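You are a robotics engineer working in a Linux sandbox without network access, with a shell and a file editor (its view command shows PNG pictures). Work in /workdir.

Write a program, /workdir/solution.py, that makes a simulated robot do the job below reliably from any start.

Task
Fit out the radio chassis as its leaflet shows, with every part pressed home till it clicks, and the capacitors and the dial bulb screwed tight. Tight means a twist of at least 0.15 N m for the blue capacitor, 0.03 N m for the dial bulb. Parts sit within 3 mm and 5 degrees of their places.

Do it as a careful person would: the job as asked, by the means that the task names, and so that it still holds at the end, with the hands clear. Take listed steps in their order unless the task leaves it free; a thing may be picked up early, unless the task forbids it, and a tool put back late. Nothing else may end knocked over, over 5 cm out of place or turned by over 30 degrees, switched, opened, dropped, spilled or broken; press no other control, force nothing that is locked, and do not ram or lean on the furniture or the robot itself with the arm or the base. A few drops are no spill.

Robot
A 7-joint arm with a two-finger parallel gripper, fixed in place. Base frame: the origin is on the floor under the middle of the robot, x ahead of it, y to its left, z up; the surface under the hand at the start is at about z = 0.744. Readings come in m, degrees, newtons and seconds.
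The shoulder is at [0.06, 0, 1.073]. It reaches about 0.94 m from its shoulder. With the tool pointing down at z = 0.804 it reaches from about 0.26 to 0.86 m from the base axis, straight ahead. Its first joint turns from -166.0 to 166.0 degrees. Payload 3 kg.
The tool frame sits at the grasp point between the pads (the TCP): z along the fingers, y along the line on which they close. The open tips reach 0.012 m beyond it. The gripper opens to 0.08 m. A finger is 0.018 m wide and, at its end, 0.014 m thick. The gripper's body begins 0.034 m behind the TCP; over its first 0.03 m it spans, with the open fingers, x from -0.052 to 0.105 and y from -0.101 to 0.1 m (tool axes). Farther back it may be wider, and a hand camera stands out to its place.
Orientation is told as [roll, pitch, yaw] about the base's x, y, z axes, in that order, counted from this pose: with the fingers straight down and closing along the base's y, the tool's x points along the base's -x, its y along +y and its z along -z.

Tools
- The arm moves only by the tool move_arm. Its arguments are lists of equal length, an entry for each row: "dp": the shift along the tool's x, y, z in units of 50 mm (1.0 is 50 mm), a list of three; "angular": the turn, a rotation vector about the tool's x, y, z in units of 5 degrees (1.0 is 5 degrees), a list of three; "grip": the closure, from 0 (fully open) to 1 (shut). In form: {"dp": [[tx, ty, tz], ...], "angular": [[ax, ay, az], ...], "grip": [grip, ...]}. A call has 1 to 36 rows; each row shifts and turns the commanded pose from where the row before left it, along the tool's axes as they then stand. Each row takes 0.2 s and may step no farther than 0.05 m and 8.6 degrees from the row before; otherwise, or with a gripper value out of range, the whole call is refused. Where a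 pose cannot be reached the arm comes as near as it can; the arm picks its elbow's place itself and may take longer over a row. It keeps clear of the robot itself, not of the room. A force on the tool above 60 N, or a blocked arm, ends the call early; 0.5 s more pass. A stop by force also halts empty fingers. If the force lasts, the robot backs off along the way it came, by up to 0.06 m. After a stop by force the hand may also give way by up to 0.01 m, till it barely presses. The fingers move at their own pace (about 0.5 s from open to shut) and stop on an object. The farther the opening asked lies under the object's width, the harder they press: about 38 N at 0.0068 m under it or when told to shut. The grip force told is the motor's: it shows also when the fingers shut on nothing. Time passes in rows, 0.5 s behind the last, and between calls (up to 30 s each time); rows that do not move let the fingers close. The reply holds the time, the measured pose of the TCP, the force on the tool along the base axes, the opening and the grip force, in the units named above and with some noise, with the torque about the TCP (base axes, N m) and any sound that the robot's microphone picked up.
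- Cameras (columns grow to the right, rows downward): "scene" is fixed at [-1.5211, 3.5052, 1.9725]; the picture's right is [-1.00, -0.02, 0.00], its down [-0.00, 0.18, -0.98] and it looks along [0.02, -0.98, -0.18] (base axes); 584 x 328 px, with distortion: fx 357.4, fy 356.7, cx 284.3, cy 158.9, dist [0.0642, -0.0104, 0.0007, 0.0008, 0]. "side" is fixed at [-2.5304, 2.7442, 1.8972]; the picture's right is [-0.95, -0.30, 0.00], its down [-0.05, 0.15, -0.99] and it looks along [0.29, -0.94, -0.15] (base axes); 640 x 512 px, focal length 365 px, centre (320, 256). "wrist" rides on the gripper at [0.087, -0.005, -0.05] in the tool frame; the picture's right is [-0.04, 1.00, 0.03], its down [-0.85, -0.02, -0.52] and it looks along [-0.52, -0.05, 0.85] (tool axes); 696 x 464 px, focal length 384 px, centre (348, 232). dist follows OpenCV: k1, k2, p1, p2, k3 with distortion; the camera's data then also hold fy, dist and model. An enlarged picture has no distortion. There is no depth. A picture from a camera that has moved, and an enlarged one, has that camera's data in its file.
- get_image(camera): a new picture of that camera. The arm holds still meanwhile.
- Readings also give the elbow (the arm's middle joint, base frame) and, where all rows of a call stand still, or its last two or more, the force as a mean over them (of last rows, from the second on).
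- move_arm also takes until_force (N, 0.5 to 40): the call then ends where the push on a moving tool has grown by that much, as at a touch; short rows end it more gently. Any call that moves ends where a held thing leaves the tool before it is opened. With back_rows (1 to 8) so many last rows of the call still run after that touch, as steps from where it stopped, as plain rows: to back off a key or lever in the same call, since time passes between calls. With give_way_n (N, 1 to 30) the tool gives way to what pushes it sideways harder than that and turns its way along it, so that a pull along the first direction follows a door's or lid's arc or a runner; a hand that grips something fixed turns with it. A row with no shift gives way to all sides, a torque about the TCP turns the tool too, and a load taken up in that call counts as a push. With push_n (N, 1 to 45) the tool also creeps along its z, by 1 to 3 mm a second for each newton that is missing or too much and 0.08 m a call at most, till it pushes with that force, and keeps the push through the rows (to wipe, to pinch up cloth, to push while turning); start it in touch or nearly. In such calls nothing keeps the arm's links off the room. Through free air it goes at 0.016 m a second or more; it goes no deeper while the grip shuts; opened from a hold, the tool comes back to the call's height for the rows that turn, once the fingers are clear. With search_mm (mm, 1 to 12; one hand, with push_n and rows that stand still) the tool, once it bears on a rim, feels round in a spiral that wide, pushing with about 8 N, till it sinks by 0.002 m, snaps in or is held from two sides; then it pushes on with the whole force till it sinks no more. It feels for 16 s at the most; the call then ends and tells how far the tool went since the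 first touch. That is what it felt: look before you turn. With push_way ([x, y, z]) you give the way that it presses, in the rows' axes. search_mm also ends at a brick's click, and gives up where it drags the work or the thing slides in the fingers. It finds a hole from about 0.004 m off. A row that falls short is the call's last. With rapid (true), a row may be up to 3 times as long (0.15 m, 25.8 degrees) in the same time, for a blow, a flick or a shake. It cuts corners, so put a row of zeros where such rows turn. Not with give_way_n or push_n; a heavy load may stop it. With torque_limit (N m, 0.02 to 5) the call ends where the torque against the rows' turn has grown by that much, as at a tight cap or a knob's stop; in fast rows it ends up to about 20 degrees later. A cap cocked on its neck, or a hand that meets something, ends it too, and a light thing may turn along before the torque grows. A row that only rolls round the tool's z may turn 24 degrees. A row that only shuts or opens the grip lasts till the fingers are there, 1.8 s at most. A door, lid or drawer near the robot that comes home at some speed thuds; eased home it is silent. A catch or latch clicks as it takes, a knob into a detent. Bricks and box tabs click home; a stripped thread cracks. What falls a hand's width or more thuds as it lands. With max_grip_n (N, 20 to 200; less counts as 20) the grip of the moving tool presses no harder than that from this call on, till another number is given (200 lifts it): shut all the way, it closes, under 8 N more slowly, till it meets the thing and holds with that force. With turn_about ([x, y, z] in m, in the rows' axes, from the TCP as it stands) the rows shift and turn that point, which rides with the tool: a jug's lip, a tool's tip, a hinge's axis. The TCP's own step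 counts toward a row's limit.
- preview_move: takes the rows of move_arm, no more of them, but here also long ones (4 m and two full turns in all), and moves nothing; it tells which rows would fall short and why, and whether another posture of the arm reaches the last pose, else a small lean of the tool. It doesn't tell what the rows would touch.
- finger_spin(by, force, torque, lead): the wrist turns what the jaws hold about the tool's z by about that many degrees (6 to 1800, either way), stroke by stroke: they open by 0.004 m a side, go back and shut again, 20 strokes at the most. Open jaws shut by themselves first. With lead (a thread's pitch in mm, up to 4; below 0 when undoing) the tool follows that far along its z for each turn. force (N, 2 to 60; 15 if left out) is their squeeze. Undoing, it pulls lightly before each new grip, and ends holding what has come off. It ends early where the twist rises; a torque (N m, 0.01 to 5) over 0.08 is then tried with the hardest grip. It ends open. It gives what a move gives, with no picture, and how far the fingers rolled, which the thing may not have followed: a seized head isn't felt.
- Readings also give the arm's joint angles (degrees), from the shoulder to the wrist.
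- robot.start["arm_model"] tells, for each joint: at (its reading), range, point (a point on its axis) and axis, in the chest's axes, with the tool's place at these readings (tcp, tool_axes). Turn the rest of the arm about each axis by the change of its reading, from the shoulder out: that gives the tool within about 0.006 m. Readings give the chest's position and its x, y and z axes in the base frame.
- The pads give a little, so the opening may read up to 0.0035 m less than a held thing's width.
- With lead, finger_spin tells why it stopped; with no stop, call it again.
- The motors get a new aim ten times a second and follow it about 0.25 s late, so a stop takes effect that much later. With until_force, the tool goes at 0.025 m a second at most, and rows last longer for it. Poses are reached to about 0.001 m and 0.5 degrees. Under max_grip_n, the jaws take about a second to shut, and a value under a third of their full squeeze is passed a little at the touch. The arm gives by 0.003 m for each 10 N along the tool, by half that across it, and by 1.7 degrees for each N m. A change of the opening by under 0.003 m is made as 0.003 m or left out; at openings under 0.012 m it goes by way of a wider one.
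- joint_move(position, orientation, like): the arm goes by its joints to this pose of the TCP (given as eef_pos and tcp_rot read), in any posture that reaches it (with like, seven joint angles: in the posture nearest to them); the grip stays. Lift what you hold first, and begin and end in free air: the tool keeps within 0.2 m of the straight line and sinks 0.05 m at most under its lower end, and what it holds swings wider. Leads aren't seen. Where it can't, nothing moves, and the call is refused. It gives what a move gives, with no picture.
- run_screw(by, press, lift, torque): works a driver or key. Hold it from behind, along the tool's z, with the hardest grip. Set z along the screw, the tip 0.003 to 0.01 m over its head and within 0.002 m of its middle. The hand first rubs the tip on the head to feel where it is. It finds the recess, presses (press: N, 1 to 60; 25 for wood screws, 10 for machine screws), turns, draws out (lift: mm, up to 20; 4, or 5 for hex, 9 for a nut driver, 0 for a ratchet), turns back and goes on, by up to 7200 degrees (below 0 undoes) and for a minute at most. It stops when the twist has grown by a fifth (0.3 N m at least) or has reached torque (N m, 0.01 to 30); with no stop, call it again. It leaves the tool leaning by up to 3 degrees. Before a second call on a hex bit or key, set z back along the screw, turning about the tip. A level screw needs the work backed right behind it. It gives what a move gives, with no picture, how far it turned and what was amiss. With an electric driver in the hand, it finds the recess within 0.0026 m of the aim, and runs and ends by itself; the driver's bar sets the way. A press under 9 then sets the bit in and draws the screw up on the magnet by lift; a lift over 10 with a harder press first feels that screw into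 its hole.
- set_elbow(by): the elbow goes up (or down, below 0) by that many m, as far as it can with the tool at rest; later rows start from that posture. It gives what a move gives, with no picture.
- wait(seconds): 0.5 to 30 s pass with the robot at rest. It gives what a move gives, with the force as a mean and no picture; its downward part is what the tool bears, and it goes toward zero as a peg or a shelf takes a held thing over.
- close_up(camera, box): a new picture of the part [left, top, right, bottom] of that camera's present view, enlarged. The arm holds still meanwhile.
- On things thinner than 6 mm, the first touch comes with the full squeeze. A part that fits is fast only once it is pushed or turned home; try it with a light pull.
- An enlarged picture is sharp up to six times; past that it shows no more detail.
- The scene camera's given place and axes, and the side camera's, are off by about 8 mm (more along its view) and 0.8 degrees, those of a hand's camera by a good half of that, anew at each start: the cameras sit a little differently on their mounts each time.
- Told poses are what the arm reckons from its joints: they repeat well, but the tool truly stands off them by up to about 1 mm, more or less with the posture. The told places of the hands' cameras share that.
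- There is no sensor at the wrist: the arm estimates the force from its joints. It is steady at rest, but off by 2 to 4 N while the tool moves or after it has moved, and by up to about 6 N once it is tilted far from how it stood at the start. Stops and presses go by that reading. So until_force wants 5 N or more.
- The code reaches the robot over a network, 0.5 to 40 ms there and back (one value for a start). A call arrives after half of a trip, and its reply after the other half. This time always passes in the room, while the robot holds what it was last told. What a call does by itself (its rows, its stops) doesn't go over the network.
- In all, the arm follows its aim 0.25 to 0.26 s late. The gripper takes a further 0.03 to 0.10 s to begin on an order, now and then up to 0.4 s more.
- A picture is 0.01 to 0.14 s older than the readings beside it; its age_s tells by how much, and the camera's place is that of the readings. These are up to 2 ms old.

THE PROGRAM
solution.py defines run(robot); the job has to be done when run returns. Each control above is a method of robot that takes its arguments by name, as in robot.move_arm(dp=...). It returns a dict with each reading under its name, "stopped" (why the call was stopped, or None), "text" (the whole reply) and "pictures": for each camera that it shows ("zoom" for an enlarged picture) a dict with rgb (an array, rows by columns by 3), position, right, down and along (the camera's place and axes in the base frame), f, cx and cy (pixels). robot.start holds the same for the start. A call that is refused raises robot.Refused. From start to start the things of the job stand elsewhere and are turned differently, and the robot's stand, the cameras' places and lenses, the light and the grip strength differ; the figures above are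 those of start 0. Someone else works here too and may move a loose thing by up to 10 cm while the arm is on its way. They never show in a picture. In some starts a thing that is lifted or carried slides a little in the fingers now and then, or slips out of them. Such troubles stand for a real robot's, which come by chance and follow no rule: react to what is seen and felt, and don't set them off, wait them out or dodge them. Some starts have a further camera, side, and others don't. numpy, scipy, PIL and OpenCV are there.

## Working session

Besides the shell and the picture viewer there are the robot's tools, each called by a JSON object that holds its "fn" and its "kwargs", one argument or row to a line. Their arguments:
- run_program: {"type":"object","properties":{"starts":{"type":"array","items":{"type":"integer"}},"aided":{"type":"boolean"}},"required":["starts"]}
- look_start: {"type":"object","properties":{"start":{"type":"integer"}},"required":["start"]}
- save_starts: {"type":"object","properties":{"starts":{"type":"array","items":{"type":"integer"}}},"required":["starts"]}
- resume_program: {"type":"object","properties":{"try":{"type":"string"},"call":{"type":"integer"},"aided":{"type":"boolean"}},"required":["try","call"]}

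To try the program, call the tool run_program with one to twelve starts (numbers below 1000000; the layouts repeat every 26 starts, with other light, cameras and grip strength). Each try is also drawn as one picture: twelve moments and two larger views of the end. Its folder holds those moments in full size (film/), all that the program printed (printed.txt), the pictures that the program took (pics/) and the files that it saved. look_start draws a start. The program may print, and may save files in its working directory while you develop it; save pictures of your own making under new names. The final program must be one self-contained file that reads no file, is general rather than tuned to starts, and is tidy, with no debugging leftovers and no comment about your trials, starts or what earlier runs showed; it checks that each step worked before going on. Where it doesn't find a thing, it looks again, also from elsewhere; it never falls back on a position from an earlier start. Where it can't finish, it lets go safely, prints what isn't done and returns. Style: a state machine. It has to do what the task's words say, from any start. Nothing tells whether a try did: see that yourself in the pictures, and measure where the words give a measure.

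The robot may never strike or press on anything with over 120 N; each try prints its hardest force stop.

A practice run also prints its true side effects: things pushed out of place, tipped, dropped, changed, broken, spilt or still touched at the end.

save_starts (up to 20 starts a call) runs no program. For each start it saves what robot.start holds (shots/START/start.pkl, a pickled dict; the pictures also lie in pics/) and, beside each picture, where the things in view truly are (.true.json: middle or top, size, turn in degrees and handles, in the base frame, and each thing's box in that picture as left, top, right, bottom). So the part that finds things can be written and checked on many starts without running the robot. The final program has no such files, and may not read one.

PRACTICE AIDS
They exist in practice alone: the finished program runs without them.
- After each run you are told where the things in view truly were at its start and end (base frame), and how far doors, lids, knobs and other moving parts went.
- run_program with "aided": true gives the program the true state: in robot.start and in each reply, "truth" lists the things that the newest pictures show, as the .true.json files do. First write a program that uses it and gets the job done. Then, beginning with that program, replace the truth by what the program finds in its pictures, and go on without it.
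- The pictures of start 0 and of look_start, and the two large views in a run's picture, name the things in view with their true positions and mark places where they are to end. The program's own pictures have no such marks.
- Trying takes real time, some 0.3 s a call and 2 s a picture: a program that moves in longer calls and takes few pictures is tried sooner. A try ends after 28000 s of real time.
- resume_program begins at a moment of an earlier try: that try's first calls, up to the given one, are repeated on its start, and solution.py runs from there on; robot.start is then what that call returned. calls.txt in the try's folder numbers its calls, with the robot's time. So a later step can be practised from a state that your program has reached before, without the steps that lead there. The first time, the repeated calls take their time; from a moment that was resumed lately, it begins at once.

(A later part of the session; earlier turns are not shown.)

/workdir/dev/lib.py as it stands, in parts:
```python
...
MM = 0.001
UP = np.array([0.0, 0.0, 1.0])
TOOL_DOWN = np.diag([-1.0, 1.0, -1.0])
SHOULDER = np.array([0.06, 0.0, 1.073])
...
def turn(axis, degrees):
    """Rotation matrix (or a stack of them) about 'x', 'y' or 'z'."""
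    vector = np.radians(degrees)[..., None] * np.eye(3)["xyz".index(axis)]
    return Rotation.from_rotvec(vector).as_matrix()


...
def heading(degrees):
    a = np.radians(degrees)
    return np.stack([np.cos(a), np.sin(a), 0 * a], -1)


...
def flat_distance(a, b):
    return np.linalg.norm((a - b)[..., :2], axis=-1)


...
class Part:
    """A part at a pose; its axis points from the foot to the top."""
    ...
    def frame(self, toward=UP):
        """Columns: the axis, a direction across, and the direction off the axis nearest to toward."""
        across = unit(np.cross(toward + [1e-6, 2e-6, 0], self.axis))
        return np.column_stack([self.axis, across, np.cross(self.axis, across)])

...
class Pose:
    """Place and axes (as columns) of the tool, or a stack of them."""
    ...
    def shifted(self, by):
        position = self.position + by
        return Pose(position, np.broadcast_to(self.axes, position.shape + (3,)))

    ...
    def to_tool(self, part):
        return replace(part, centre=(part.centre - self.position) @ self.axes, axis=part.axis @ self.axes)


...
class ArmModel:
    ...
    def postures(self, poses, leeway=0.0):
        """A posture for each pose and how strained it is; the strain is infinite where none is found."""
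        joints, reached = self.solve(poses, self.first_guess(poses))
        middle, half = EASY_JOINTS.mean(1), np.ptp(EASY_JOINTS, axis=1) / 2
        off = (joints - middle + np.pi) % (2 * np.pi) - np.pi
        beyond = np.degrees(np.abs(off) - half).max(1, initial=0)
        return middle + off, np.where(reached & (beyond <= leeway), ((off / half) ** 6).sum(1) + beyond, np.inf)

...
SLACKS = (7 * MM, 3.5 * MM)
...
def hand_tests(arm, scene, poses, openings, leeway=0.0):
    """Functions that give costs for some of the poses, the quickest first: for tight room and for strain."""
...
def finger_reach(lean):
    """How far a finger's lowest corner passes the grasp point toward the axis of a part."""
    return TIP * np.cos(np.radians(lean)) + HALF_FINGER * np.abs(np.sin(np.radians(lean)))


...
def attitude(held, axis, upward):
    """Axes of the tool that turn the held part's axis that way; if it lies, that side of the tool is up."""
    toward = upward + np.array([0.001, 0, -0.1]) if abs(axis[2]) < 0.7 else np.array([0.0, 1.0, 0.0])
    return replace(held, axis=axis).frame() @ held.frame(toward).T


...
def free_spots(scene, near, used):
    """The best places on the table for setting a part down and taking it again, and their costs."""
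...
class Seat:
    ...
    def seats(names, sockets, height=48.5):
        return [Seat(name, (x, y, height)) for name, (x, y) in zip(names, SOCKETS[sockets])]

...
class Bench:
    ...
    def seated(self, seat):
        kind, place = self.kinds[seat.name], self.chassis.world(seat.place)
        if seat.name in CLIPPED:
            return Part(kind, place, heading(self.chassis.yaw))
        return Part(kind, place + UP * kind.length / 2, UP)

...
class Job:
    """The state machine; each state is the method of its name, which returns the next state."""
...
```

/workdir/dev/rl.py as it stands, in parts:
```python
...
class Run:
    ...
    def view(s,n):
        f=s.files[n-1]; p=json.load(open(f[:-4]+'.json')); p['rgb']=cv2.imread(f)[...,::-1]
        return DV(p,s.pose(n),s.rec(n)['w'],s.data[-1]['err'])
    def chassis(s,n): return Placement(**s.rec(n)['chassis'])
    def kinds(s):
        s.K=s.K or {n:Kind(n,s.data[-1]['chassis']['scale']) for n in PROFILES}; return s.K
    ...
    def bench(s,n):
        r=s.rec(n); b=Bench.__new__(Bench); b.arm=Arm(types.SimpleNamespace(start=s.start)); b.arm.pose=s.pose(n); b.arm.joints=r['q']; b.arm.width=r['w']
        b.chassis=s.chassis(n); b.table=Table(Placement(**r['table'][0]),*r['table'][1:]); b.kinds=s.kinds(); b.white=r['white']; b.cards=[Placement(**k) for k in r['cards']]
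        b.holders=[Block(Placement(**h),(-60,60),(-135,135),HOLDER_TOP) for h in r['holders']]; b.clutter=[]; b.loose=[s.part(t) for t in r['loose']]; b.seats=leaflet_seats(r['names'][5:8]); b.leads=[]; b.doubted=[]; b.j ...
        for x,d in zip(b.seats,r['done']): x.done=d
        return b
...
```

```bash
cd /workdir && cat src/70_bench.py src/40_scene.py
```

```text
# ---------------------------------------------------------------- keeping track of the bench

MOST_DRAWN = 0.035  # from the chassis's first place


@dataclass(eq=False)
class Seat:
    """A place on the chassis (design mm): that of a standing part's foot, or of a lying part's middle."""
    name: str
    place: tuple
    done: bool = False
    cleared: bool = False  # of loose parts that it would hem in
    effort: int = 0  # steps spent on it


def leaflet_seats(valves):
    """All seats in the order of the leaflet's steps, given the valves that it shows in the large sockets."""
    def seats(names, sockets, height=48.5):
        return [Seat(name, (x, y, height)) for name, (x, y) in zip(names, SOCKETS[sockets])]

    return (seats(["dial bulb"], "bulb") + [Seat("fuse", (-118, 0, 62)), Seat("aerial rod", (-105, 64, 102))]
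            + seats(["capacitor"] * 2, "capacitor") + seats(valves, "valve")
            + seats(["glass valve"] * 3, "glass")
            + seats(["coil"] * 2, "coil") + seats(["screening can"] * 3, "glass", 45.3))


class Bench:
    """What is known of the table and the things on it, and the looks that keep this up to date."""
    FIRST_SPREAD = [0.02, 0.02, 0.01, 0.1, 0.03]

    def __init__(self, arm):
        self.arm, self.camera = arm, Camera(arm)
        self.chassis = self.table = self.kinds = self.white = None
        self.cards, self.holders, self.clutter, self.overviews = [], [], [], []
        self.drawn = np.zeros(3)  # how far the hand has shifted the chassis
        self.seats = leaflet_seats(PRINTED_VALVES)
        self.loose = []
        self.just_seen = []
        self.leads = []  # places near which a part went missing
        self.doubted = []  # parts that were not where they seemed to be

    @property
    def scene(self):
        fitted = [self.seated(seat) for seat in self.seats if seat.done]
        return Scene(self.table, chassis_blocks(self.chassis) + fitted + self.others + self.loose)

    @property
    def others(self):
        return [card_block(card) for card in self.cards] + self.holders + self.clutter

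    def after_drawing(self, shift):
        """The bench as it would be with the chassis shifted."""
        bench = copy(self)
        bench.chassis = replace(self.chassis, origin=self.chassis.origin + shift)
        return bench

    def shift_away(self, part):
        """The shift of the chassis that gives the part the most room and disturbs other things the least."""
        shifts = MOST_DRAWN * heading(np.arange(0, 360, 10)) - self.drawn
        plate, outline = chassis_blocks(self.chassis)[0], box_outline(*PLATE_HALF, 8)[0]
        rim = self.chassis.world(np.stack([outline.real, outline.imag, np.full(len(outline), 8)], 1)) + shifts[:, None]
        pushed, rolled = (Scene(self.table, solids).to_solids(rim, 2 * MM).min(1) for solids in (self.others, self.loose))
        return shifts[np.argmax(plate.distance(part.centre - shifts) + 5 * pushed + 0.3 * rolled)]

    def seated(self, seat):
        kind, place = self.kinds[seat.name], self.chassis.world(seat.place)
        if seat.name in CLIPPED:
            return Part(kind, place, heading(self.chassis.yaw))
        return Part(kind, place + UP * kind.length / 2, UP)

    def missing(self):
        return Counter(seat.name for seat in self.seats if not seat.done) - Counter(p.kind.name for p in self.loose)

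    def doubts(self, part):
        return len(twins(part, self.doubted))

    def free_seats(self, name):
        return [seat for seat in self.seats if seat.name == name and not seat.done]

    def put_off(self, seat):
        """Lets the other seats for that kind of part come first."""
        last = max(index for index, other in enumerate(self.seats) if other.name == seat.name)
        self.seats.remove(seat)
        self.seats.insert(last, seat)

    def overlook(self, swing):
        """Finds the chassis, the table and the leaflets roughly, from high above the robot's front."""
        arm, camera = self.arm, self.camera

        def view_from(pose):
            arm.glide(pose, 0.2)
            arm.raise_elbow()
            return camera.shoot()

        high = arm.pose.shifted(UP * (1.22 - arm.pose.position[2]))
        arm.glide(high, 0.15)
        views = [view_from(Pose(turn("z", swing) @ high.position, turn("z", swing + yaw) @ high.axes))
                 for yaw in (0, 70, -70)]
        chassis = max((spot_chassis(view, ROUGH_TABLE_Z, [0.96]) for view in views), key=lambda found: found[1])[0]
        bearing = azimuth(chassis.origin)
        eye = 0.33 * heading(bearing) + 1.33 * UP
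        self.overviews = views + [view_from(camera.aimed(eye, eye + 0.5 * heading(way) - UP, way, 0.0))
                                  for way in bearing + np.array([-55, 0, 55])]
        chassis, _, agreeing = fit_chassis(self.overviews[3:], chassis, RIMS, 0.02, self.FIRST_SPREAD)
        if agreeing < 6:
            raise Setback("the chassis is not seen")
        self.chassis = chassis
        self.map_room(self.overviews)

    def map_room(self, views):
        wood = WoodMap(views, self.chassis)
        self.table = find_table(wood, azimuth(self.chassis.origin))
        self.cards = find_cards(wood, self.table)

    def survey(self):
        """Looks at the whole table from above, and finds from that the camera's true mount and all things."""
        scene, views, bearing = self.scene, [], azimuth(self.chassis.origin)
        for roll, aside, height in ((90, 0.06, 0.22), (0, 0.1, 0.2), (0, -0.06, 0.3), (-80, 0.06, 0.22), (180, 0.06, 0.22)):
            views += self.camera.look(scene, self.chassis.world(UP * PLATE_TOP), height * UP - aside * heading(bearing + roll),
                                      bearing + roll + np.arange(-30, 31, 10))
        for row, y in enumerate(self.table.low[1] + np.array([0.58, 0.43, 0.28, 0.13])):
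            for x in np.arange(min(self.table.high[0], 1) - 0.12 - 0.07 * (row % 2), -0.66, -0.16)[::(-1) ** row]:
                spot = self.table.frame.world([x / MM, y / MM, 0])
                if flat_distance(spot, SHOULDER) < 0.98:
                    views += self.camera.look(scene, spot, 0.38 * UP)
        if not self.kinds:
            self.calibrate(views)
        table = self.table
        layers = Layers(views, table.frame.origin, table.frame.yaw, (-0.72, min(table.high[0], 1)), (table.low[1], table.high[1]))
        self.holders, self.clutter, self.loose, self.leads = find_holders(layers, self.chassis.scale), [], [], []
        self.loose = self.find_parts(layers)
        self.clutter = [Clutter(layers, self.scene)]

    def find_parts(self, layers, expected=()):
        """The missing parts that the layers show; those near the chassis are the likelier."""
        def likelihood(part):
            nearness = np.interp(flat_distance(part.centre, self.chassis.origin), (0.55, 0.7), (1, 0.6))
            return part.score * part.kind.radius ** 0.2 * nearness * 0.6 ** self.doubts(part)

        rated = rate_parts(layers, self.kinds, self.missing(), self.white, self.scene, expected)
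        return select_parts(rated, self.missing(), likelihood)

    def calibrate(self, views):
        chassis, error = self.chassis, np.zeros(6)
        for marks, reach in ((RIMS, 0.02), (MARKS, 0.003), (MARKS, 0.0015)):
            chassis, error, agreeing = fit_chassis(views + self.overviews[3:], chassis, marks, reach, self.FIRST_SPREAD, error)
        if agreeing < 40:
            self.chassis = None
            raise Setback("the chassis is not seen clearly")
        self.chassis, self.camera.mount_error = chassis, error
        for view in self.overviews:
            view.correct(error)
        self.map_room(views + self.overviews)
        self.kinds, self.white = {name: Kind(name, chassis.scale) for name in PROFILES}, plate_tone(views, chassis)

    def read_leaflet(self):
        """Tells whether one of the leaflets has shown which valve goes where."""
        for card, aside in product(sorted(self.cards, key=lambda c: flat_distance(c.origin, self.chassis.origin)), (60, 130)):
            ahead = card.yaw + 90
            for view in self.camera.look(self.scene, card.world([aside, -40, 100]), 0.28 * UP - 0.22 * heading(ahead),
                                         ahead + np.arange(-20, 21, 10)):
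                valves = read_plan(view, card)
                if valves:
                    self.seats = leaflet_seats(valves)
                    return True
        return False

    def track_chassis(self, views):
        """Follows the chassis, which may have slid; tells whether the views show it."""
        for first in ([], [(MARKS, 0.006)], [(RIMS, 0.02), (MARKS, 0.003)]):
            chassis = replace(self.chassis, origin=self.on_table(self.chassis.origin))
            for marks, reach in first + [(MARKS, 0.002)]:
                spread = [reach / 2, reach / 2, 0.0004, 2 * reach, 1e-6]
                chassis, _, agreeing = fit_chassis(views, chassis, marks, reach, spread)
            points, scene = self.chassis.world(MARKS[:, :3]), self.scene
            in_sight = sum((view.sees(points) & ~scene.hidden(points, view.eye)).sum() for view in views)
            if agreeing >= max(4 if first else 2, in_sight / 2):
                self.chassis = chassis
                return True
        return False

    def sighting(self, views, part, spread, reach):
        """The part as the views show it within reach of its place, with a score for its outline and its colours."""
        scene = self.scene
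        hidden = scene.without(*(other for other in scene.parts if overlap(other, part))).hidden
        seen = fit_part(views, part, np.diag(spread), (reach, 0.0015), hidden)
        return replace(seen, score=seen.score * colour_match(views, seen, self.white, hidden))

    def shows_loose(self, view, part):
        return self.sighting([view], part, [0.001, 0.001, 0.0004, 0.005, 0.005, 0.01], 0.003).score > FAINT

    def shows_seated(self, views, seat):
        if not views:
            return False
        self.track_chassis(views)
        seated = self.seated(seat)
        seen = self.sighting(views, seated, [0.0005, 0.0005, 0.002, 0.01, 0.01, 0.01], 0.004)
        return seen.score > FAINT and np.linalg.norm(seen.centre - seated.centre) < 3 * MM

    def blindness(self, pose):
        """From 0 to 1: how few of the chassis's marks the camera would see with the tool at the pose."""
        mount, points = self.camera.mount, self.chassis.world(MARKS[:, :3])
        eye = pose.position + pose.axes @ mount.position
        right, down, along = ((points - eye) @ pose.axes @ mount.axes).T
        in_sight = (np.abs(right) < 0.8 * along) & (np.abs(down + 0.12 * along) < 0.4 * along)
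        return 0.7 ** (in_sight & ~self.scene.hidden(points, eye)).sum()

    def refind_chassis(self, held=None):
        views = self.views_around(self.chassis.origin, 0.34, 0.05, (0, 180), held)
        if self.track_chassis(views):
            return
        known = self.chassis
        for view in views:
            self.chassis = spot_chassis(view, known.origin[2], [known.scale])[0]
            if self.track_chassis(views):
                return
        self.chassis = known
        raise Setback("the chassis is not seen")

    def on_table(self, point):
        return np.append(point[:2], self.table.frame.origin[2])

    def views_around(self, place, height, aside, bearings, held=None):
        return [view for bearing in bearings
                for view in self.camera.look(self.scene, place, height * UP + aside * heading(bearing), held=held)]

    def update_parts(self, views, place, reach):
        """Finds the parts within reach of the place anew; those that no longer show are taken to be missing."""
        near = [p for p in self.loose if flat_distance(p.centre, place) < reach and len(best_views(views, p, 2)) == 2]
        self.loose = [p for p in self.loose if p not in near]
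        span = (-reach - 0.05, reach + 0.05)
        layers = Layers(views, self.on_table(place), 0.0, span, span)
        self.just_seen = self.find_parts(layers, near)
        self.loose += self.just_seen
        self.leads += [p.centre for p in near if self.missing()[p.kind.name] and not twins(p, self.just_seen)]

    def inspect(self, part):
        if abs(part.axis[2]) < 0.7:
            views = self.views_around(part.centre, 0.21, 0.07, azimuth(part.axis) + np.array([25, 205]))
        else:
            views = self.views_around(part.centre, 0.19, 0.115, azimuth(part.centre) + np.array([90, 270]))
        self.update_parts(views, part.centre, 0.075)
        if part in self.loose:
            self.loose.remove(part)
            self.leads.append(part.centre)
        if not any(other.kind is part.kind for other in self.just_seen):
            self.doubted.append(part)

    def search(self, place):
        place = self.on_table(place)
        self.update_parts(self.views_around(place, 0.33, 0.09, azimuth(place) + np.arange(45, 360, 90)), place, 0.2)
        self.just_seen = []
# ---------------------------------------------------------------- what is in the way

FAR = 0.06
CHASSIS_BOXES = [((-160, 160), (-100, 100), PLATE_TOP),  # the plate
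                 ((-148, -62), (38, 90), 85),  # the tuning capacitor
                 ((-159, -139), (55, 73), 103), ((-71, -51), (55, 73), 103),  # the clips of the rod
                 ((-138, -127.8), (-8, 8), 63.5), ((-108.2, -98), (-8, 8), 63.5),  # the clips of the fuse
                 ((83, 152), (46, 82), 101), ((95, 140), (33, 95), 90)]  # the transformer


class Block:
    """A box that stands on the table, perhaps with rounded corners or a sloping front."""

    def __init__(self, frame, x_range, y_range, height, rounding=0.0, slope=None):
        self.frame, self.rounding, self.slope = frame, rounding, slope
        self.middle = np.array([np.mean(x_range), np.mean(y_range), 0])
        self.half = np.array([np.ptp(x_range) / 2, np.ptp(y_range) / 2, height])
        self.centre = frame.world(self.middle + UP * height / 2)
        self.extent = np.abs(turn("z", frame.yaw)) @ (self.half * [1, 1, 0.5]) * MM * frame.scale

    def distance(self, points):
        local = self.frame.design(points) - self.middle
        beyond = np.abs(local) - self.half
        aside = corner_distance(*(beyond[:, :2] + self.rounding).T) - self.rounding
        distance = corner_distance(aside, beyond[:, 2])
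        if self.slope:
            distance = np.maximum(distance, (local + [0, self.half[1], 0]) @ turn("x", self.slope)[:, 2])
        return distance * MM * self.frame.scale


def chassis_blocks(chassis):
    sockets = [((x - r, x + r), (y - r, y + r), 57, r)
               for name, r in SOCKET_RADIUS.items() for x, y in SOCKETS[name]]
    return [Block(chassis, *box) for box in CHASSIS_BOXES + sockets]


def card_block(card):
    x, y = CARD_WIDTH / 2 + 4, CARD_DEPTH / 2 + 3
    return Block(card, (-x, x), (-y, y), CARD_HEIGHT + 5, slope=CARD_SLOPE)


@dataclass
class Scene:
    """The table, the walls taken to stand along its sides and back, and the solids on it."""
    table: Table
    solids: list

    @property
    def parts(self):
        return [solid for solid in self.solids if isinstance(solid, Part)]

    def without(self, *things):
        return Scene(self.table, [s for s in self.solids if s not in things])

    def to_solids(self, points, far=FAR):
        flat = points.reshape(-1, 3)
        distance = np.full(len(flat), far)
        x, y, z = np.ascontiguousarray(flat.T)
        low, high = np.array([(c.min(initial=9), c.max(initial=-9)) for c in (x, y, z)]).T
        for solid in self.solids:
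            first, last = solid.centre - solid.extent - far, solid.centre + solid.extent + far
            if (first < high).all() and (last > low).all():
                near = np.flatnonzero((z < last[2]) & (x > first[0]) & (x < last[0]) & (y > first[1]) & (y < last[1]))
                distance[near] = np.minimum(distance[near], solid.distance(flat[near]))
        return distance.reshape(points.shape[:-1])

    def to_walls(self, points):
        return self.table.margins(points)[..., [0, 2, 3]].min(-1)

    def height(self, points):
        return points[..., 2] - self.table.frame.origin[2]

    def clearance(self, points, far=FAR):
        return np.minimum.reduce([self.to_solids(points, far), self.to_walls(points), self.height(points)])

    def hidden(self, points, eye):
        ray = points + np.linspace(0.004, 0.14, 18)[:, None, None] * unit(eye - points)
        return (self.to_solids(ray, MM) < 0.5 * MM).any(0)
```

```bash
cd /workdir && cat dev/rl.py dev/hook.py dev/t33.py dev/t47.py dev/ed.py dev/build.sh; head -40 runs/035_start70/log.txt | cut -c1-200
```

```text
from util import *
import glob,json,types
class Run:
    def __init__(s,name):
        s.dir=glob.glob(f'/workdir/runs/{name}')[0] if not name.startswith('/') else name
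        D=pickle.load(open(s.dir+'/log.pkl','rb')); s.data,s.start=D['data'],D['start']
        s.files=[f for f in sorted(glob.glob(s.dir+'/pics/*_wrist.png'),key=lambda f:int(os.path.basename(f).split('_')[0]))][1:]; s.K=None
    def rec(s,n): return s.data[n-1]
    def pose(s,n): return Pose(s.rec(n)['p'],s.rec(n)['R'])
    def view(s,n):
        f=s.files[n-1]; p=json.load(open(f[:-4]+'.json')); p['rgb']=cv2.imread(f)[...,::-1]
        return DV(p,s.pose(n),s.rec(n)['w'],s.data[-1]['err'])
    def chassis(s,n): return Placement(**s.rec(n)['chassis'])
    def kinds(s):
        s.K=s.K or {n:Kind(n,s.data[-1]['chassis']['scale']) for n in PROFILES}; return s.K
    def part(s,t): return Part(s.kinds()[t[0]],*t[1:])
    def bench(s,n):
        r=s.rec(n); b=Bench.__new__(Bench); b.arm=Arm(types.SimpleNamespace(start=s.start)); b.arm.pose=s.pose(n); b.arm.joints=r['q']; b.arm.width=r['w']
        b.chassis=s.chassis(n); b.table=Table(Placement(**r['table'][0]),*r['table'][1:]); b.kinds=s.kinds(); b.white=r['white']; b.cards=[Placement(**k) for k in r['cards']]
        b.holders=[Block(Placement(**h),(-60,60),(-135,135),HOLDER_TOP) for h in r['holders']]; b.clutter=[]; b.loose=[s.part(t) for t in r['loose']]; b.seats=leaflet_seats(r['names'][5:8]); b.leads=[]; b.doubted=[]; b.just_seen=[]
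        for x,d in zip(b.seats,r['done']): x.done=d
        return b
def show(v,parts=(),pts=(),label='',gain=1.2):
    im=bgr(v.rgb*gain)
    for p in parts:
        for u in v.project(p.outline(v.eye)[0]): cv2.circle(im,np.int32(np.clip(u.round(),-9,999)),1,(0,255,0),-1)
    for u in (v.project(np.array(pts)) if len(pts) else []): cv2.circle(im,np.int32(np.clip(u.round(),-99,999)),9,(0,0,255))
    cv2.putText(im,label,(4,18),0,0.6,(255,255,255),2); return im
if __name__=='__main__':
    ims=[]
    for a in sys.argv[1:]:
        if not a.isdigit(): R=Run(a); continue
        n=int(a); r=R.rec(n); P=[R.part(t) for t in r['loose']]+([R.pose(n).to_world(R.part(r['held']))] if r['held'] else [])
        v=R.view(n); ims.append(show(v,[p for p in P if (p.centre-v.eye)@v.axes[:,2]>0.03],R.chassis(n).world(MARKS[:,:3]) if r['chassis'] else [],f"{n} {r['state']}"))
    tile(ims,min(len(ims),3 if len(ims)!=4 else 2))
import pickle, time, sys, os
np.set_printoptions(suppress=True,linewidth=200,precision=3,legacy='1.25')
cv2.setNumThreads(1)
NAMES={'dial bulb':'dial bulb','white fuse':'fuse','black aerial rod':'aerial rod','red valve':'red valve','gold valve':'gold valve','grey valve':'grey valve','blue capacitor':'capacitor','small glass valve':'glass valve','copper coil':'coil','screening can':'screening can'}
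MAX_CALLS,MAX_REAL,T0=2600,170*60,time.time()
class Log:
    f=None; truth=[]; pics=0; calls=0; clock=0; data=[]; state=''; tool=None
def log(*a):
    print(*a,file=Log.f,flush=True)
def plain(p): return p and (p.kind.name,p.centre,p.axis,p.score)
def true_of(p):
    T=[t for t in Log.truth if NAMES.get(t['name'])==p.kind.name]
    return min(T,key=lambda t:np.linalg.norm(p.centre-t['centre'])) if T else None
def err(p,axes=np.eye(3)):
    t=true_of(p); return f"{p.kind.name} s{p.score:.2f} tilt {angle_between(p.axis,UP):.0f}"+(f" (true {t['tilt']}) err {((p.centre-t['centre'])@axes*1000).round(1)}" if t else f' at {p.centre}')
class Proxy:
    def __init__(s,r): s.r=r; s.start=r.start; s.Refused=r.Refused
    def __getattr__(s,n):
        def f(**k):
            if Log.calls>=MAX_CALLS or time.time()-T0>MAX_REAL: raise SystemExit('dev limit')
            d=getattr(s.r,n)(**k); Log.calls+=1; Log.clock=d.get('clock',Log.clock)
            if n=='get_image': Log.pics+=1; Log.truth=d.get('truth') or []
            else:
                extra=[l for l in d['text'].split('\n') if l and not l.startswith(('clock','eef_pos','tcp_rot','ft_force','wrist_torque','grip_width','finger_force','joint angles','elbow','chest','joints allow','stops so far'))]
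                if d['stopped'] or (Log.state in('pick','make_room') and k.get('grip')==[1,1]) or (Log.state in('press','tamp') and d['ft_force'][2]>40) or 'push_n' in k or k.get('until_force')==30 or n=='finger_spin' or any('heard' in l or 'reach' in l or 'short' in l for l in extra):
                    log(f'      #{Log.calls}',n,{a:b for a,b in k.items() if a not in('dp','angular','grip','push_way')},np.array(d['eef_pos'])*1000,'F',d['ft_force'],'T',d['wrist_torque'],'w',d['grip_width'],'|',' / '.join(extra).replace("the force on the tool changed by as much as was asked; the commanded pose now lies on the row's line, as far along as the tool got",'UF')[:400])
            return d
        return f
def hook(job):
    import types
    bench,arm=job.bench,job.arm
    def wrap(name):
        f=getattr(job,name)
        def g():
            Log.state=name
            if name!='choose': log(f'[{Log.clock:.0f}s #{Log.calls} p{Log.pics} cpu{time.process_time():.0f}] {name.upper()}',job.seat and job.seat.name)
            try: r=f()
            except (ValueError,IndexError,TypeError,AttributeError,KeyError,cv2.error):
                import traceback; log('   !! ERROR',traceback.format_exc()); raise Setback('error')
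            except Setback as e: log('   !! SETBACK',e,arm.pose.position,np.degrees(arm.joints).round()); raise
            if name=='choose' and r is State.PICK:
                h=job.grasp.pose.to_tool(job.part); A=job.grasp.pose.axes
                log(f'   grasp {job.part.kind.name} use{job.grasp.use} c{job.grasp.cost:.1f} skew{np.degrees(np.arcsin(np.clip(h.axis[1],-1,1))):.0f} lean{np.degrees(np.arcsin(np.clip(-h.axis[2],-1,1))):.0f} roll{np.degrees(np.arcsin(A[2,1])):.0f} at {(h.centre*1000).round()} w{job.grasp.width*1000:.1f} open{job.grasp.opening*1000:.0f} xyz {job.part.centre}')
            if name in('inspect','search'):
                for p in bench.just_seen: log('   saw',err(p))
            if name in('inspect','search','survey') and bench.missing(): log('   MISSING',dict(bench.missing()))
            if name=='survey': log('   found',[(p.kind.name,round(p.score,2)) for p in bench.loose],'scale',bench.chassis.scale)
            if name=='read': log('   ',[s.name for s in bench.seats[5:8]])
            if name in('insert','press') and job.held and job.seating: log(f'   short {job.short_of_seat()*1000:.1f} aside',((arm.pose.position-job.seating.pose.position)*1000).round(1)[:2])
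            return r
        setattr(job,name,g)
    for s in State:
        if s is not State.DONE: wrap(s.name.lower())
    shoot=bench.camera.shoot
    def shoot2():
        v=shoot()
        Log.data.append(dict(pic=Log.pics,call=Log.calls,state=Log.state,p=arm.pose.position,R=arm.pose.axes,w=arm.width,q=arm.joints,truth=Log.truth,held=plain(job.held),part=plain(job.part),seat=job.seat and vars(job.seat).copy(),chassis=bench.chassis and vars(bench.chassis).copy(),err=bench.camera.mount_error,white=bench.white,loose=[plain(p) for p in bench.loose],done=[s.done for s in bench.seats],names=[s.name for s in bench.seats],
            table=bench.table and (vars(bench.table.frame),bench.table.low,bench.table.high),cards=[vars(k) for k in bench.cards],holders=[vars(h.frame) for h in bench.holders]))
        return v
    bench.camera.shoot=shoot2
    lah=job.look_at_held
    def lah2():
        before=arm.pose.to_world(job.held); r=lah(); log('   held',err(arm.pose.to_world(job.held),arm.pose.axes),'| prior',err(before,arm.pose.axes).split('err')[-1],f'slid {r[1]*1000:.1f}'); return r
    job.look_at_held=lah2
    sg=bench.sighting
    def sg2(views,part,*a):
        r=sg(views,part,*a); log('   sight',Log.state,err(r),'off',((r.centre-part.centre)*1000).round(1)); return r
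    bench.sighting=sg2
    tc=bench.track_chassis
    def tc2(views):
        c=bench.chassis; r=tc(views); T=[t for t in Log.truth if 'chassis' in t['name']]
        log('   chassis',r,'moved',((bench.chassis.origin-c.origin)*1000).round(1),round(bench.chassis.yaw-c.yaw,2),'err',T and ((bench.chassis.origin-T[0]['centre'])[:2]*1000).round(1)); return r
    bench.track_chassis=tc2
def run(robot):
    Log.f=open('log.txt','w'); job=Job(Proxy(robot)); hook(job)
    try: job.run()
    finally:
        log(f'[{Log.clock:.0f}s #{Log.calls} p{Log.pics} cpu{time.process_time():.0f}] END',__import__('resource').getrusage(0).ru_maxrss//1024,[s.name for s in job.bench.seats if not s.done])
        pickle.dump(dict(data=Log.data,start={k:v for k,v in robot.start.items() if k!='pictures'}),open('log.pkl','wb'))
from rl import *
R=Run('029_start5'); b=R.bench(len(R.data)); job=Job.__new__(Job); job.bench=b; job.arm=b.arm; job.failed_grasps=[]
v=R.view(len(R.data)); b.camera=types.SimpleNamespace(mount=Pose((v.eye-b.arm.pose.position)@b.arm.pose.axes,b.arm.pose.axes.T@v.axes))
spot=free_spots(b.scene,b.chassis.origin,[])[0][0]
for s in b.seats:
    t=time.process_time(); k=b.kinds[s.name]; p=next(p for p in b.loose if p.kind is k) if s.name in CLIPPED else Part(k,spot+UP*k.length/2,UP)
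    _,g=job.easiest([p]); h=g.pose.to_tool(p); m=job.seating_for(h,g.width,3.5)
    print(s.name,g.use,round(g.cost,1),h.axis.round(2),m and (round(m.cost,1),np.degrees(b.arm.model.postures(join([m.pose]))[0]).round()),round(time.process_time()-t,1)); s.done=True
from rl import *
R=Run('034_start63'); b=R.bench(218); p=R.part(R.rec(218)['part']); b.loose=[q for q in b.loose if not twins(p,[q])]
b.arm.pose=Pose(np.array([.421,.1506,.7619]),b.arm.pose.axes); b.arm.width=.0308; h=b.arm.pose.to_tool(p); h=replace(h,centre=h.centre*[1,0,1],axis=unit(h.axis*[1,0,1]))
up=attitude(h,heading(0),b.arm.pose.axes[2])[2]
print([(((x-h.centre)@up).min()+p.kind.radius)*1000 for x in(fingers(.0448),BODY,ROUGH_BODY)])
print(plan_setting_down(b.arm,b.scene,h,False,*free_spots(b.scene,p.centre,[])))
import re
def sub(f,a,b,n=1):
    f='/workdir/'+(f if '/' in f else 'src/'+f); s=open(f).read(); assert a in s,(f,a); open(f,'w').write(s.replace(a,b,n))
def put(f,code):
    """replace the def/class with the same name and indent"""
    f='/workdir/'+(f if '/' in f else 'src/'+f); s=open(f).read(); code=code.strip('\n')+'\n'
    m=re.match(r'( *)(def|class) (\w+)',code); ind=m.group(1)
    r=re.search(rf'^{ind}{m.group(2)} {m.group(3)}\b.*\n(?:(?:\n*{ind} +\S.*\n))*',s,re.M); assert r,(f,m.group(3))
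    open(f,'w').write(s[:r.start()]+code+s[r.end():])
#!/bin/bash
# usage: build.sh [extra files]; writes dev/lib.py and solution.py
cd /workdir; python3 - "$@" <<'P'
import glob,sys
s='\n\n\n'.join(open(f).read().strip('\n') for f in sorted(glob.glob('src/*.py')))+'\n'
open('dev/lib.py','w').write(s)
if sys.argv[1:]!=['-']: open('solution.py','w').write(s+''.join('\n\n'+open(f).read() for f in sys.argv[1:]))
P
[0s #0 p0 cpu0] OVERLOOK dial bulb
[25s #19 p6 cpu4] SURVEY dial bulb
   found [('grey valve', 0.73), ('coil', 0.71), ('gold valve', 0.67), ('screening can', 0.67), ('coil', 0.65), ('screening can', 0.65), ('red valve', 0.64), ('screening can', 0.61), ('capacitor', 0.62
[141s #122 p40 cpu30] READ dial bulb
    ['gold valve', 'grey valve', 'red valve']
[168s #125 p41 cpu30] INSPECT dial bulb
   saw capacitor s0.66 tilt 90 (true 90) err [ 0.7  0.4 -0.8]
   saw dial bulb s0.74 tilt 89 (true 90) err [ 0.2  0.4 -0.3]
   grasp dial bulb use2 c9.6 skew0 lean20 roll-0 at [-2. -0. 13.] w13.2 open27 xyz [ 0.683 -0.308  0.737]
[175s #131 p43 cpu31] PICK dial bulb
   sight pick dial bulb s0.53 tilt 89 (true 90) err [-0.   0.2 -0.1] off [-0.2 -0.2  0.1]
      #138 move_arm {} [ 680.6 -312.6  747.5] F [-2.0, -0.2, 2.6] T [-0.15, -0.22, 0.0] w 0.0118 | mean force: [-2.11, -0.42, 2.06]
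[186s #139 p44 cpu31] SET_DOWN dial bulb
      #143 move_arm {'until_force': 7} [433.7 297.6 747.5] F [-1.9, -1.0, -2.0] T [0.14, -0.25, 0.04] w 0.0118 | stopped in row 13: UF
[201s #145 p44 cpu31] INSPECT dial bulb
   saw dial bulb s0.71 tilt 89 (true 90) err [ 0.5  0.3 -0.2]
   grasp dial bulb use1 c5.5 skew-0 lean50 roll-0 at [-1. -0. 18.] w13.2 open27 xyz [0.428 0.299 0.737]
[210s #152 p46 cpu32] PICK dial bulb
   sight pick dial bulb s0.76 tilt 89 (true 90) err [ 0.3  0.6 -0.2] off [-0.2  0.3  0. ]
      #159 move_arm {} [440.4 298.6 749.1] F [-2.2, 1.3, -0.9] T [0.05, -0.11, 0.31] w 0.0118 | mean force: [-2.17, 1.28, -0.91]
[220s #160 p47 cpu32] SET_DOWN dial bulb
   held dial bulb s0.65 tilt 0 (true 2) err [-0.7 -0.1  0.6] | prior  [-1.2  0.4  0. ] slid 0.9
      #167 move_arm {'until_force': 7} [426.9 254.6 760. ] F [-2.2, 1.6, -1.1] T [-0.1, -0.32, -0.13] w 0.0118 | stopped in row 13: UF
[235s #169 p48 cpu32] INSPECT dial bulb
   saw dial bulb s0.40 tilt 0 (true 0) err [ 0.5  0.2 -0.4]
   grasp dial bulb use0 c0.6 skew-0 lean90 roll-0 at [ 0.  0. 14.] w13.2 open27 xyz [0.426 0.266 0.747]
[246s #176 p50 cpu32] PICK dial bulb
   sight pick dial bulb s0.43 tilt 0 (true 0) err [ 0.2  0.3 -0.2] off [-0.3  0.1  0.1]
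      #183 move_arm {} [426.9 266.  760.6] F [-0.9, 0.3, -0.2] T [0.08, -0.14, 0.16] w 0.0122 | mean force: [-0.88, 0.28, -0.11]
[256s #184 p51 cpu33] INSERT dial bulb
   held dial bulb s0.63 tilt 0 (true 0) err [-0.5 -0.2  0.2] | prior  [-0.1 -0.8  0.1] slid 0.4
   chassis True moved [-0.1 -0.3  0. ] -0.07 err [0.5 0. ]
   held dial bulb s0.67 tilt 0 (true 0) err [-1.   0.1  0.3] | prior  [-0.9  0.   0.6] slid 0.2
   chassis True moved [ 0.1 -0.1  0.1] -0.06 err [ 0.6 -0.1]
      #195 move_arm {'until_force': 7} [ 530.1 -134.9  812.5] F [-1.6, -0.6, 0.4] T [0.1, -0.09, 0.3] w 0.0122 | stopped in row 7: UF
   short 4.7 aside [0.  0.2]
[268s #195 p53 cpu33] SCREW dial bulb
      #196 finger_spin {'by': 1400, 'lead': 1.5, 'force': 15, 'torque': 0.06} [ 530.1 -133.8  807.5] F [-1.8, -2.5, -2.6] T [0.21, -0.16, -0.01] w 0.0202 | mean force: [-1.76, -2.46, -2.58] / fingers 
      #197 finger_spin {'by': 1400, 'lead': 1.5, 'force': 15, 'torque': 0.06} [ 530.2 -133.9  807.5] F [-0.1, -1.1, -1.6] T [0.1, -0.01, 0.0] w 0.0214 | mean force: [-0.1, -1.07, -1.56] / fingers roll
[356s #199 p53 cpu33] CHECK dial bulb
```

```bash
cd /workdir/dev && export OMP_NUM_THREADS=1 && sed -n 41,75p ../runs/035_start70/log.txt | cut -c1-170; cat > t48.py <<'E'
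from rl import *
R=Run('035_start70'); n=60; b=R.bench(n); job=Job.__new__(Job); job.bench=b; job.arm=b.arm; job.failed_grasps=[]
v=R.view(n); b.camera=types.SimpleNamespace(mount=Pose((v.eye-b.arm.pose.position)@b.arm.pose.axes,b.arm.pose.axes.T@v.axes))
print(b.chassis)
spot=free_spots(b.scene,b.chassis.origin,[])[0][0]
for s in b.seats[1:3]:
    k=b.kinds[s.name]; seated=b.seated(s); print(s.name,seated.centre,flat_distance(seated.centre,SHOULDER))
    for lean in(-35,-20,-10,0,10,20,35):
        for bite in (3.2,2):
            p=Part(k,spot+UP*k.radius,heading(0))
            A=p.frame()@turn('y',lean)@TOOL_DOWN
            pose=Pose(p.centre+UP*(finger_reach(lean)-bite*MM),A); held=pose.to_tool(p)
            yaw, slack = np.array(list(product(range(0, 360, 180), SLACKS))).T
            axes = turn("z", yaw) @ attitude(held, seated.axis, -UP)
            poses, openings = Pose(seated.centre - axes @ held.centre, axes), 2*k.radius + 2 * slack
            tests = hand_tests(b.arm, b.scene, poses.shifted(UP * 3 * MM), openings, 0)
            print(lean,bite,[t(np.arange(4)).round(1) for t in tests],np.degrees(b.arm.model.postures(poses)[0])[::2,3:].round().tolist())
    s.done=True
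E
python3 t48.py
```

```text
   chassis True moved [-0.1 -0.2 -0.2] 0.04 err [ 0.5 -0.3]
   sight check dial bulb s0.59 tilt 0 (true 0) err [ 0.3  0.4 -0.3] off [0.1 0.1 0.1]
[357s #201 p54 cpu33] INSPECT fuse
   saw aerial rod s0.69 tilt 90 (true 9) err [ 0.9  0.2 -0.9]
   saw fuse s0.62 tilt 90 (true 9) err [ 0.8  0.6 -0.2]
   grasp fuse use2 c9.0 skew0 lean-0 roll-0 at [-0.  0. 10.] w9.7 open24 xyz [ 0.703 -0.439  0.758]
[365s #207 p56 cpu34] PICK fuse
   sight pick fuse s0.67 tilt 90 (true 9) err [ 0.8  0.3 -0. ] off [ 0.  -0.4  0.2]
      #214 move_arm {} [ 702.2 -440.3  767.2] F [0.6, -0.9, -0.8] T [0.08, -0.1, 0.12] w 0.0083 | mean force: [0.67, -0.89, -0.76]
[376s #215 p57 cpu34] SET_DOWN fuse
      #218 move_arm {'until_force': 7} [427.3 267.  743.7] F [-0.1, 0.4, -0.6] T [0.0, -0.07, 0.28] w 0.0083 | stopped in row 13: UF
[390s #220 p57 cpu35] INSPECT fuse
   saw fuse s0.59 tilt 90 (true 9) err [-0.1  0.2 -0.4]
   grasp fuse use2 c9.8 skew0 lean-10 roll-0 at [-2. -0. 11.] w9.7 open24 xyz [0.427 0.267 0.735]
[399s #227 p59 cpu35] PICK fuse
   sight pick fuse s0.65 tilt 90 (true 9) err [ 0.1 -0.  -0.4] off [ 0.1 -0.2  0. ]
      #234 move_arm {} [426.3 267.2 746.2] F [-1.6, -2.2, -1.0] T [0.23, -0.19, 0.12] w 0.0083 | mean force: [-1.68, -2.21, -1.04]
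[409s #235 p60 cpu35] SET_DOWN fuse
      #239 move_arm {'until_force': 7} [424.6 267.3 745.9] F [-2.2, -0.9, 0.4] T [0.11, -0.2, 0.04] w 0.0083 | stopped in row 14: UF
[418s #241 p60 cpu35] INSPECT fuse
   saw fuse s0.56 tilt 90 (true 9) err [ 0.   0.6 -0.2]
   grasp fuse use2 c9.7 skew0 lean10 roll-0 at [-2.  0. 11.] w9.7 open24 xyz [0.425 0.268 0.735]
[426s #248 p62 cpu36] PICK fuse
   sight pick fuse s0.61 tilt 90 (true 9) err [-0.1  0.4 -0.2] off [-0.1 -0.2 -0. ]
      #255 move_arm {} [425.1 267.2 745.8] F [-0.8, -1.5, -2.1] T [0.16, 0.0, 0.1] w 0.0083 | mean force: [-0.88, -1.49, -2.07]
[436s #256 p63 cpu36] SET_DOWN fuse
      #260 move_arm {'until_force': 7} [425.6 267.  745.7] F [-2.3, 0.3, 0.0] T [0.03, -0.17, 0.23] w 0.0083 | stopped in row 12: UF
[445s #262 p63 cpu36] INSPECT fuse
   saw fuse s0.58 tilt 90 (true 9) err [ 0.   0.9 -0.3]
   grasp fuse use2 c9.7 skew0 lean-10 roll-0 at [-2. -0. 11.] w9.7 open24 xyz [0.426 0.268 0.735]
[453s #269 p65 cpu36] PICK fuse
   sight pick fuse s0.61 tilt 90 (true 9) err [ 0.   0.7 -0.3] off [-0.  -0.2  0. ]
      #276 move_arm {} [426.1 267.4 746.1] F [-1.6, -1.8, -0.2] T [0.11, -0.13, 0.18] w 0.0083 | mean force: [-1.57, -1.73, -0.2]
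[462s #277 p66 cpu36] SET_DOWN fuse
      #281 move_arm {'until_force': 7} [424.7 266.5 746.1] F [-0.8, -1.9, -0.7] T [0.41, -0.11, 0.11] w 0.0083 | stopped in row 12: UF
Placement(origin=array([ 0.4795, -0.1173,  0.7298]), yaw=np.float64(161.00685698895919), scale=np.float64(0.9740143797382236))
fuse [ 0.5882 -0.1547  0.7902] 0.5503825528572245
-35 3.2 [array([inf, inf,  0.,  0.]), array([0.6, 0.6, inf, inf]), array([inf,  2., inf,  2.]), array([inf, inf, inf, inf])] [[94.0, 1.0, 78.0, -178.0], [142.0, 5.0, -29.0, -1.0]]
-35 2 [array([inf, inf,  0.,  0.]), array([0.6, 0.6, inf, inf]), array([inf,  2., inf,  2.]), array([inf, inf, inf, inf])] [[94.0, 1.0, 78.0, -178.0], [142.0, 5.0, -29.0, -1.0]]
-20 3.2 [array([inf, inf,  0.,  0.]), array([0.6, 0.6, inf, inf]), array([inf,  2., inf,  2.]), array([inf, inf,  0.,  0.])] [[110.0, 1.0, 56.0, -178.0], [137.0, 25.0, -5.0, -19.0]]
-20 2 [array([inf, inf,  0.,  0.]), array([0.6, 0.6, inf, inf]), array([inf,  2., inf,  2.]), array([inf, inf,  0.,  0.])] [[110.0, 1.0, 56.0, -178.0], [137.0, 25.0, -5.0, -18.0]]
-10 3.2 [array([0., 0., 0., 0.]), array([0.6, 0.6, 0.5, 0.5]), array([inf, 3.5, inf, 3.5]), array([4.2, 4.2, 0. , 0. ])] [[119.0, 1.0, 41.0, -178.0], [133.0, -2.0, 11.0, 5.0]]
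-10 2 [array([0., 0., 0., 0.]), array([0.6, 0.6, 0.5, 0.5]), array([inf,  2., inf,  2.]), array([3., 3., 0., 0.])] [[119.0, 1.0, 41.0, -178.0], [133.0, -2.0, 11.0, 5.0]]
0 3.2 [array([0., 0., 0., 0.]), array([0.7, 0.7, 0.2, 0.2]), array([inf, 4.8, inf, 4.8]), array([1.7, 1.7, 1.7, 1.7])] [[126.0, 0.0, 26.0, -177.0], [126.0, 0.0, 26.0, 3.0]]
0 2 [array([0., 0., 0., 0.]), array([0.7, 0.7, 0.2, 0.2]), array([inf, 4.8, inf, 4.8]), array([1., 1., 1., 1.])] [[126.0, 0.0, 26.0, -177.0], [126.0, 0.0, 26.0, 3.0]]
10 3.2 [array([0., 0., 0., 0.]), array([1. , 1. , 0.1, 0.1]), array([inf, 3.5, inf, 3.5]), array([0. , 0. , 4.2, 4.2])] [[133.0, -2.0, 11.0, -175.0], [119.0, 1.0, 41.0, 2.0]]
10 2 [array([0., 0., 0., 0.]), array([0.9, 0.9, 0.1, 0.1]), array([inf,  2., inf,  2.]), array([0., 0., 3., 3.])] [[133.0, -2.0, 11.0, -175.0], [119.0, 1.0, 41.0, 2.0]]
20 3.2 [array([ 0.,  0., inf, inf]), array([inf, inf, 0.1, 0.1]), array([inf,  2., inf,  2.]), array([ 0.,  0., inf, inf])] [[137.0, 26.0, -5.0, -199.0], [110.0, 1.0, 56.0, 2.0]]
20 2 [array([ 0.,  0., inf, inf]), array([inf, inf, 0.1, 0.1]), array([inf,  2., inf,  2.]), array([ 0.,  0., inf, inf])] [[137.0, 25.0, -5.0, -198.0], [110.0, 1.0, 56.0, 2.0]]
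35 3.2 [array([ 0.,  0., inf, inf]), array([inf, inf, 0.2, 0.2]), array([inf,  2., inf,  2.]), array([inf, inf, inf, inf])] [[142.0, 5.0, -29.0, -181.0], [94.0, 1.0, 78.0, 2.0]]
35 2 [array([ 0.,  0., inf, inf]), array([inf, inf, 0.2, 0.2]), array([inf,  2., inf,  2.]), array([inf, inf, inf, inf])] [[142.0, 5.0, -29.0, -181.0], [94.0, 1.0, 78.0, 2.0]]
aerial rod [ 0.5559 -0.2095  0.8292] 0.5383722840371903
-35 3.2 [array([0., 0., 0., 0.]), array([0.7, 0.7, inf, inf]), array([0., 0., 0., 0.]), array([0., 0., 0., 0.])] [[98.0, -2.0, 80.0, -182.0], [146.0, -9.0, -26.0, 2.0]]
-35 2 [array([0., 0., 0., 0.]), array([0.7, 0.7, inf, inf]), array([0., 0., 0., 0.]), array([0., 0., 0., 0.])] [[98.0, -2.0, 80.0, -182.0], [146.0, -9.0, -26.0, 3.0]]
-20 3.2 [array([0., 0., 0., 0.]), array([0.7, 0.7, inf, inf]), array([0., 0., 0., 0.]), array([0., 0., 0., 0.])] [[113.0, -1.0, 59.0, -183.0], [140.0, 27.0, -0.0, -26.0]]
-20 2 [array([0., 0., 0., 0.]), array([0.7, 0.7, inf, inf]), array([0., 0., 0., 0.]), array([0., 0., 0., 0.])] [[113.0, -1.0, 59.0, -183.0], [140.0, 26.0, -0.0, -26.0]]
-10 3.2 [array([0., 0., 0., 0.]), array([0.7, 0.7, 0.4, 0.4]), array([0., 0., 0., 0.]), array([0., 0., 0., 0.])] [[122.0, -1.0, 44.0, -183.0], [136.0, 3.0, 14.0, -6.0]]
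-10 2 [array([0., 0., 0., 0.]), array([0.7, 0.7, 0.4, 0.4]), array([0., 0., 0., 0.]), array([0., 0., 0., 0.])] [[122.0, -1.0, 45.0, -183.0], [136.0, 3.0, 15.0, -6.0]]
0 3.2 [array([0., 0., 0., 0.]), array([0.8, 0.8, 0.2, 0.2]), array([0., 0., 0., 0.]), array([0., 0., 0., 0.])] [[130.0, 0.0, 30.0, -184.0], [130.0, 0.0, 30.0, -4.0]]
0 2 [array([0., 0., 0., 0.]), array([0.8, 0.8, 0.2, 0.2]), array([0., 0., 0., 0.]), array([0., 0., 0., 0.])] [[130.0, 0.0, 30.0, -184.0], [130.0, 0.0, 30.0, -4.0]]
10 3.2 [array([0., 0., 0., 0.]), array([1. , 1. , 0.1, 0.1]), array([0., 0., 0., 0.]), array([0., 0., 0., 0.])] [[136.0, 3.0, 14.0, -186.0], [122.0, -1.0, 44.0, -3.0]]
10 2 [array([0., 0., 0., 0.]), array([1. , 1. , 0.1, 0.1]), array([0., 0., 0., 0.]), array([0., 0., 0., 0.])] [[136.0, 3.0, 15.0, -186.0], [122.0, -1.0, 45.0, -3.0]]
20 3.2 [array([0., 0., 0., 0.]), array([inf, inf, 0.1, 0.1]), array([0., 0., 0., 0.]), array([0., 0., 0., 0.])] [[140.0, 27.0, -0.0, -206.0], [113.0, -1.0, 59.0, -3.0]]
20 2 [array([0., 0., 0., 0.]), array([inf, inf, 0.1, 0.1]), array([0., 0., 0., 0.]), array([0., 0., 0., 0.])] [[141.0, 26.0, -0.0, -206.0], [113.0, -1.0, 59.0, -3.0]]
35 3.2 [array([0., 0., 0., 0.]), array([inf, inf, 0.2, 0.2]), array([0., 0., 0., 0.]), array([0., 0., 0., 0.])] [[146.0, -9.0, -26.0, -178.0], [98.0, -2.0, 80.0, -2.0]]
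35 2 [array([0., 0., 0., 0.]), array([inf, inf, 0.2, 0.2]), array([0., 0., 0., 0.]), array([0., 0., 0., 0.])] [[146.0, -9.0, -26.0, -177.0], [98.0, -2.0, 80.0, -2.0]]
```

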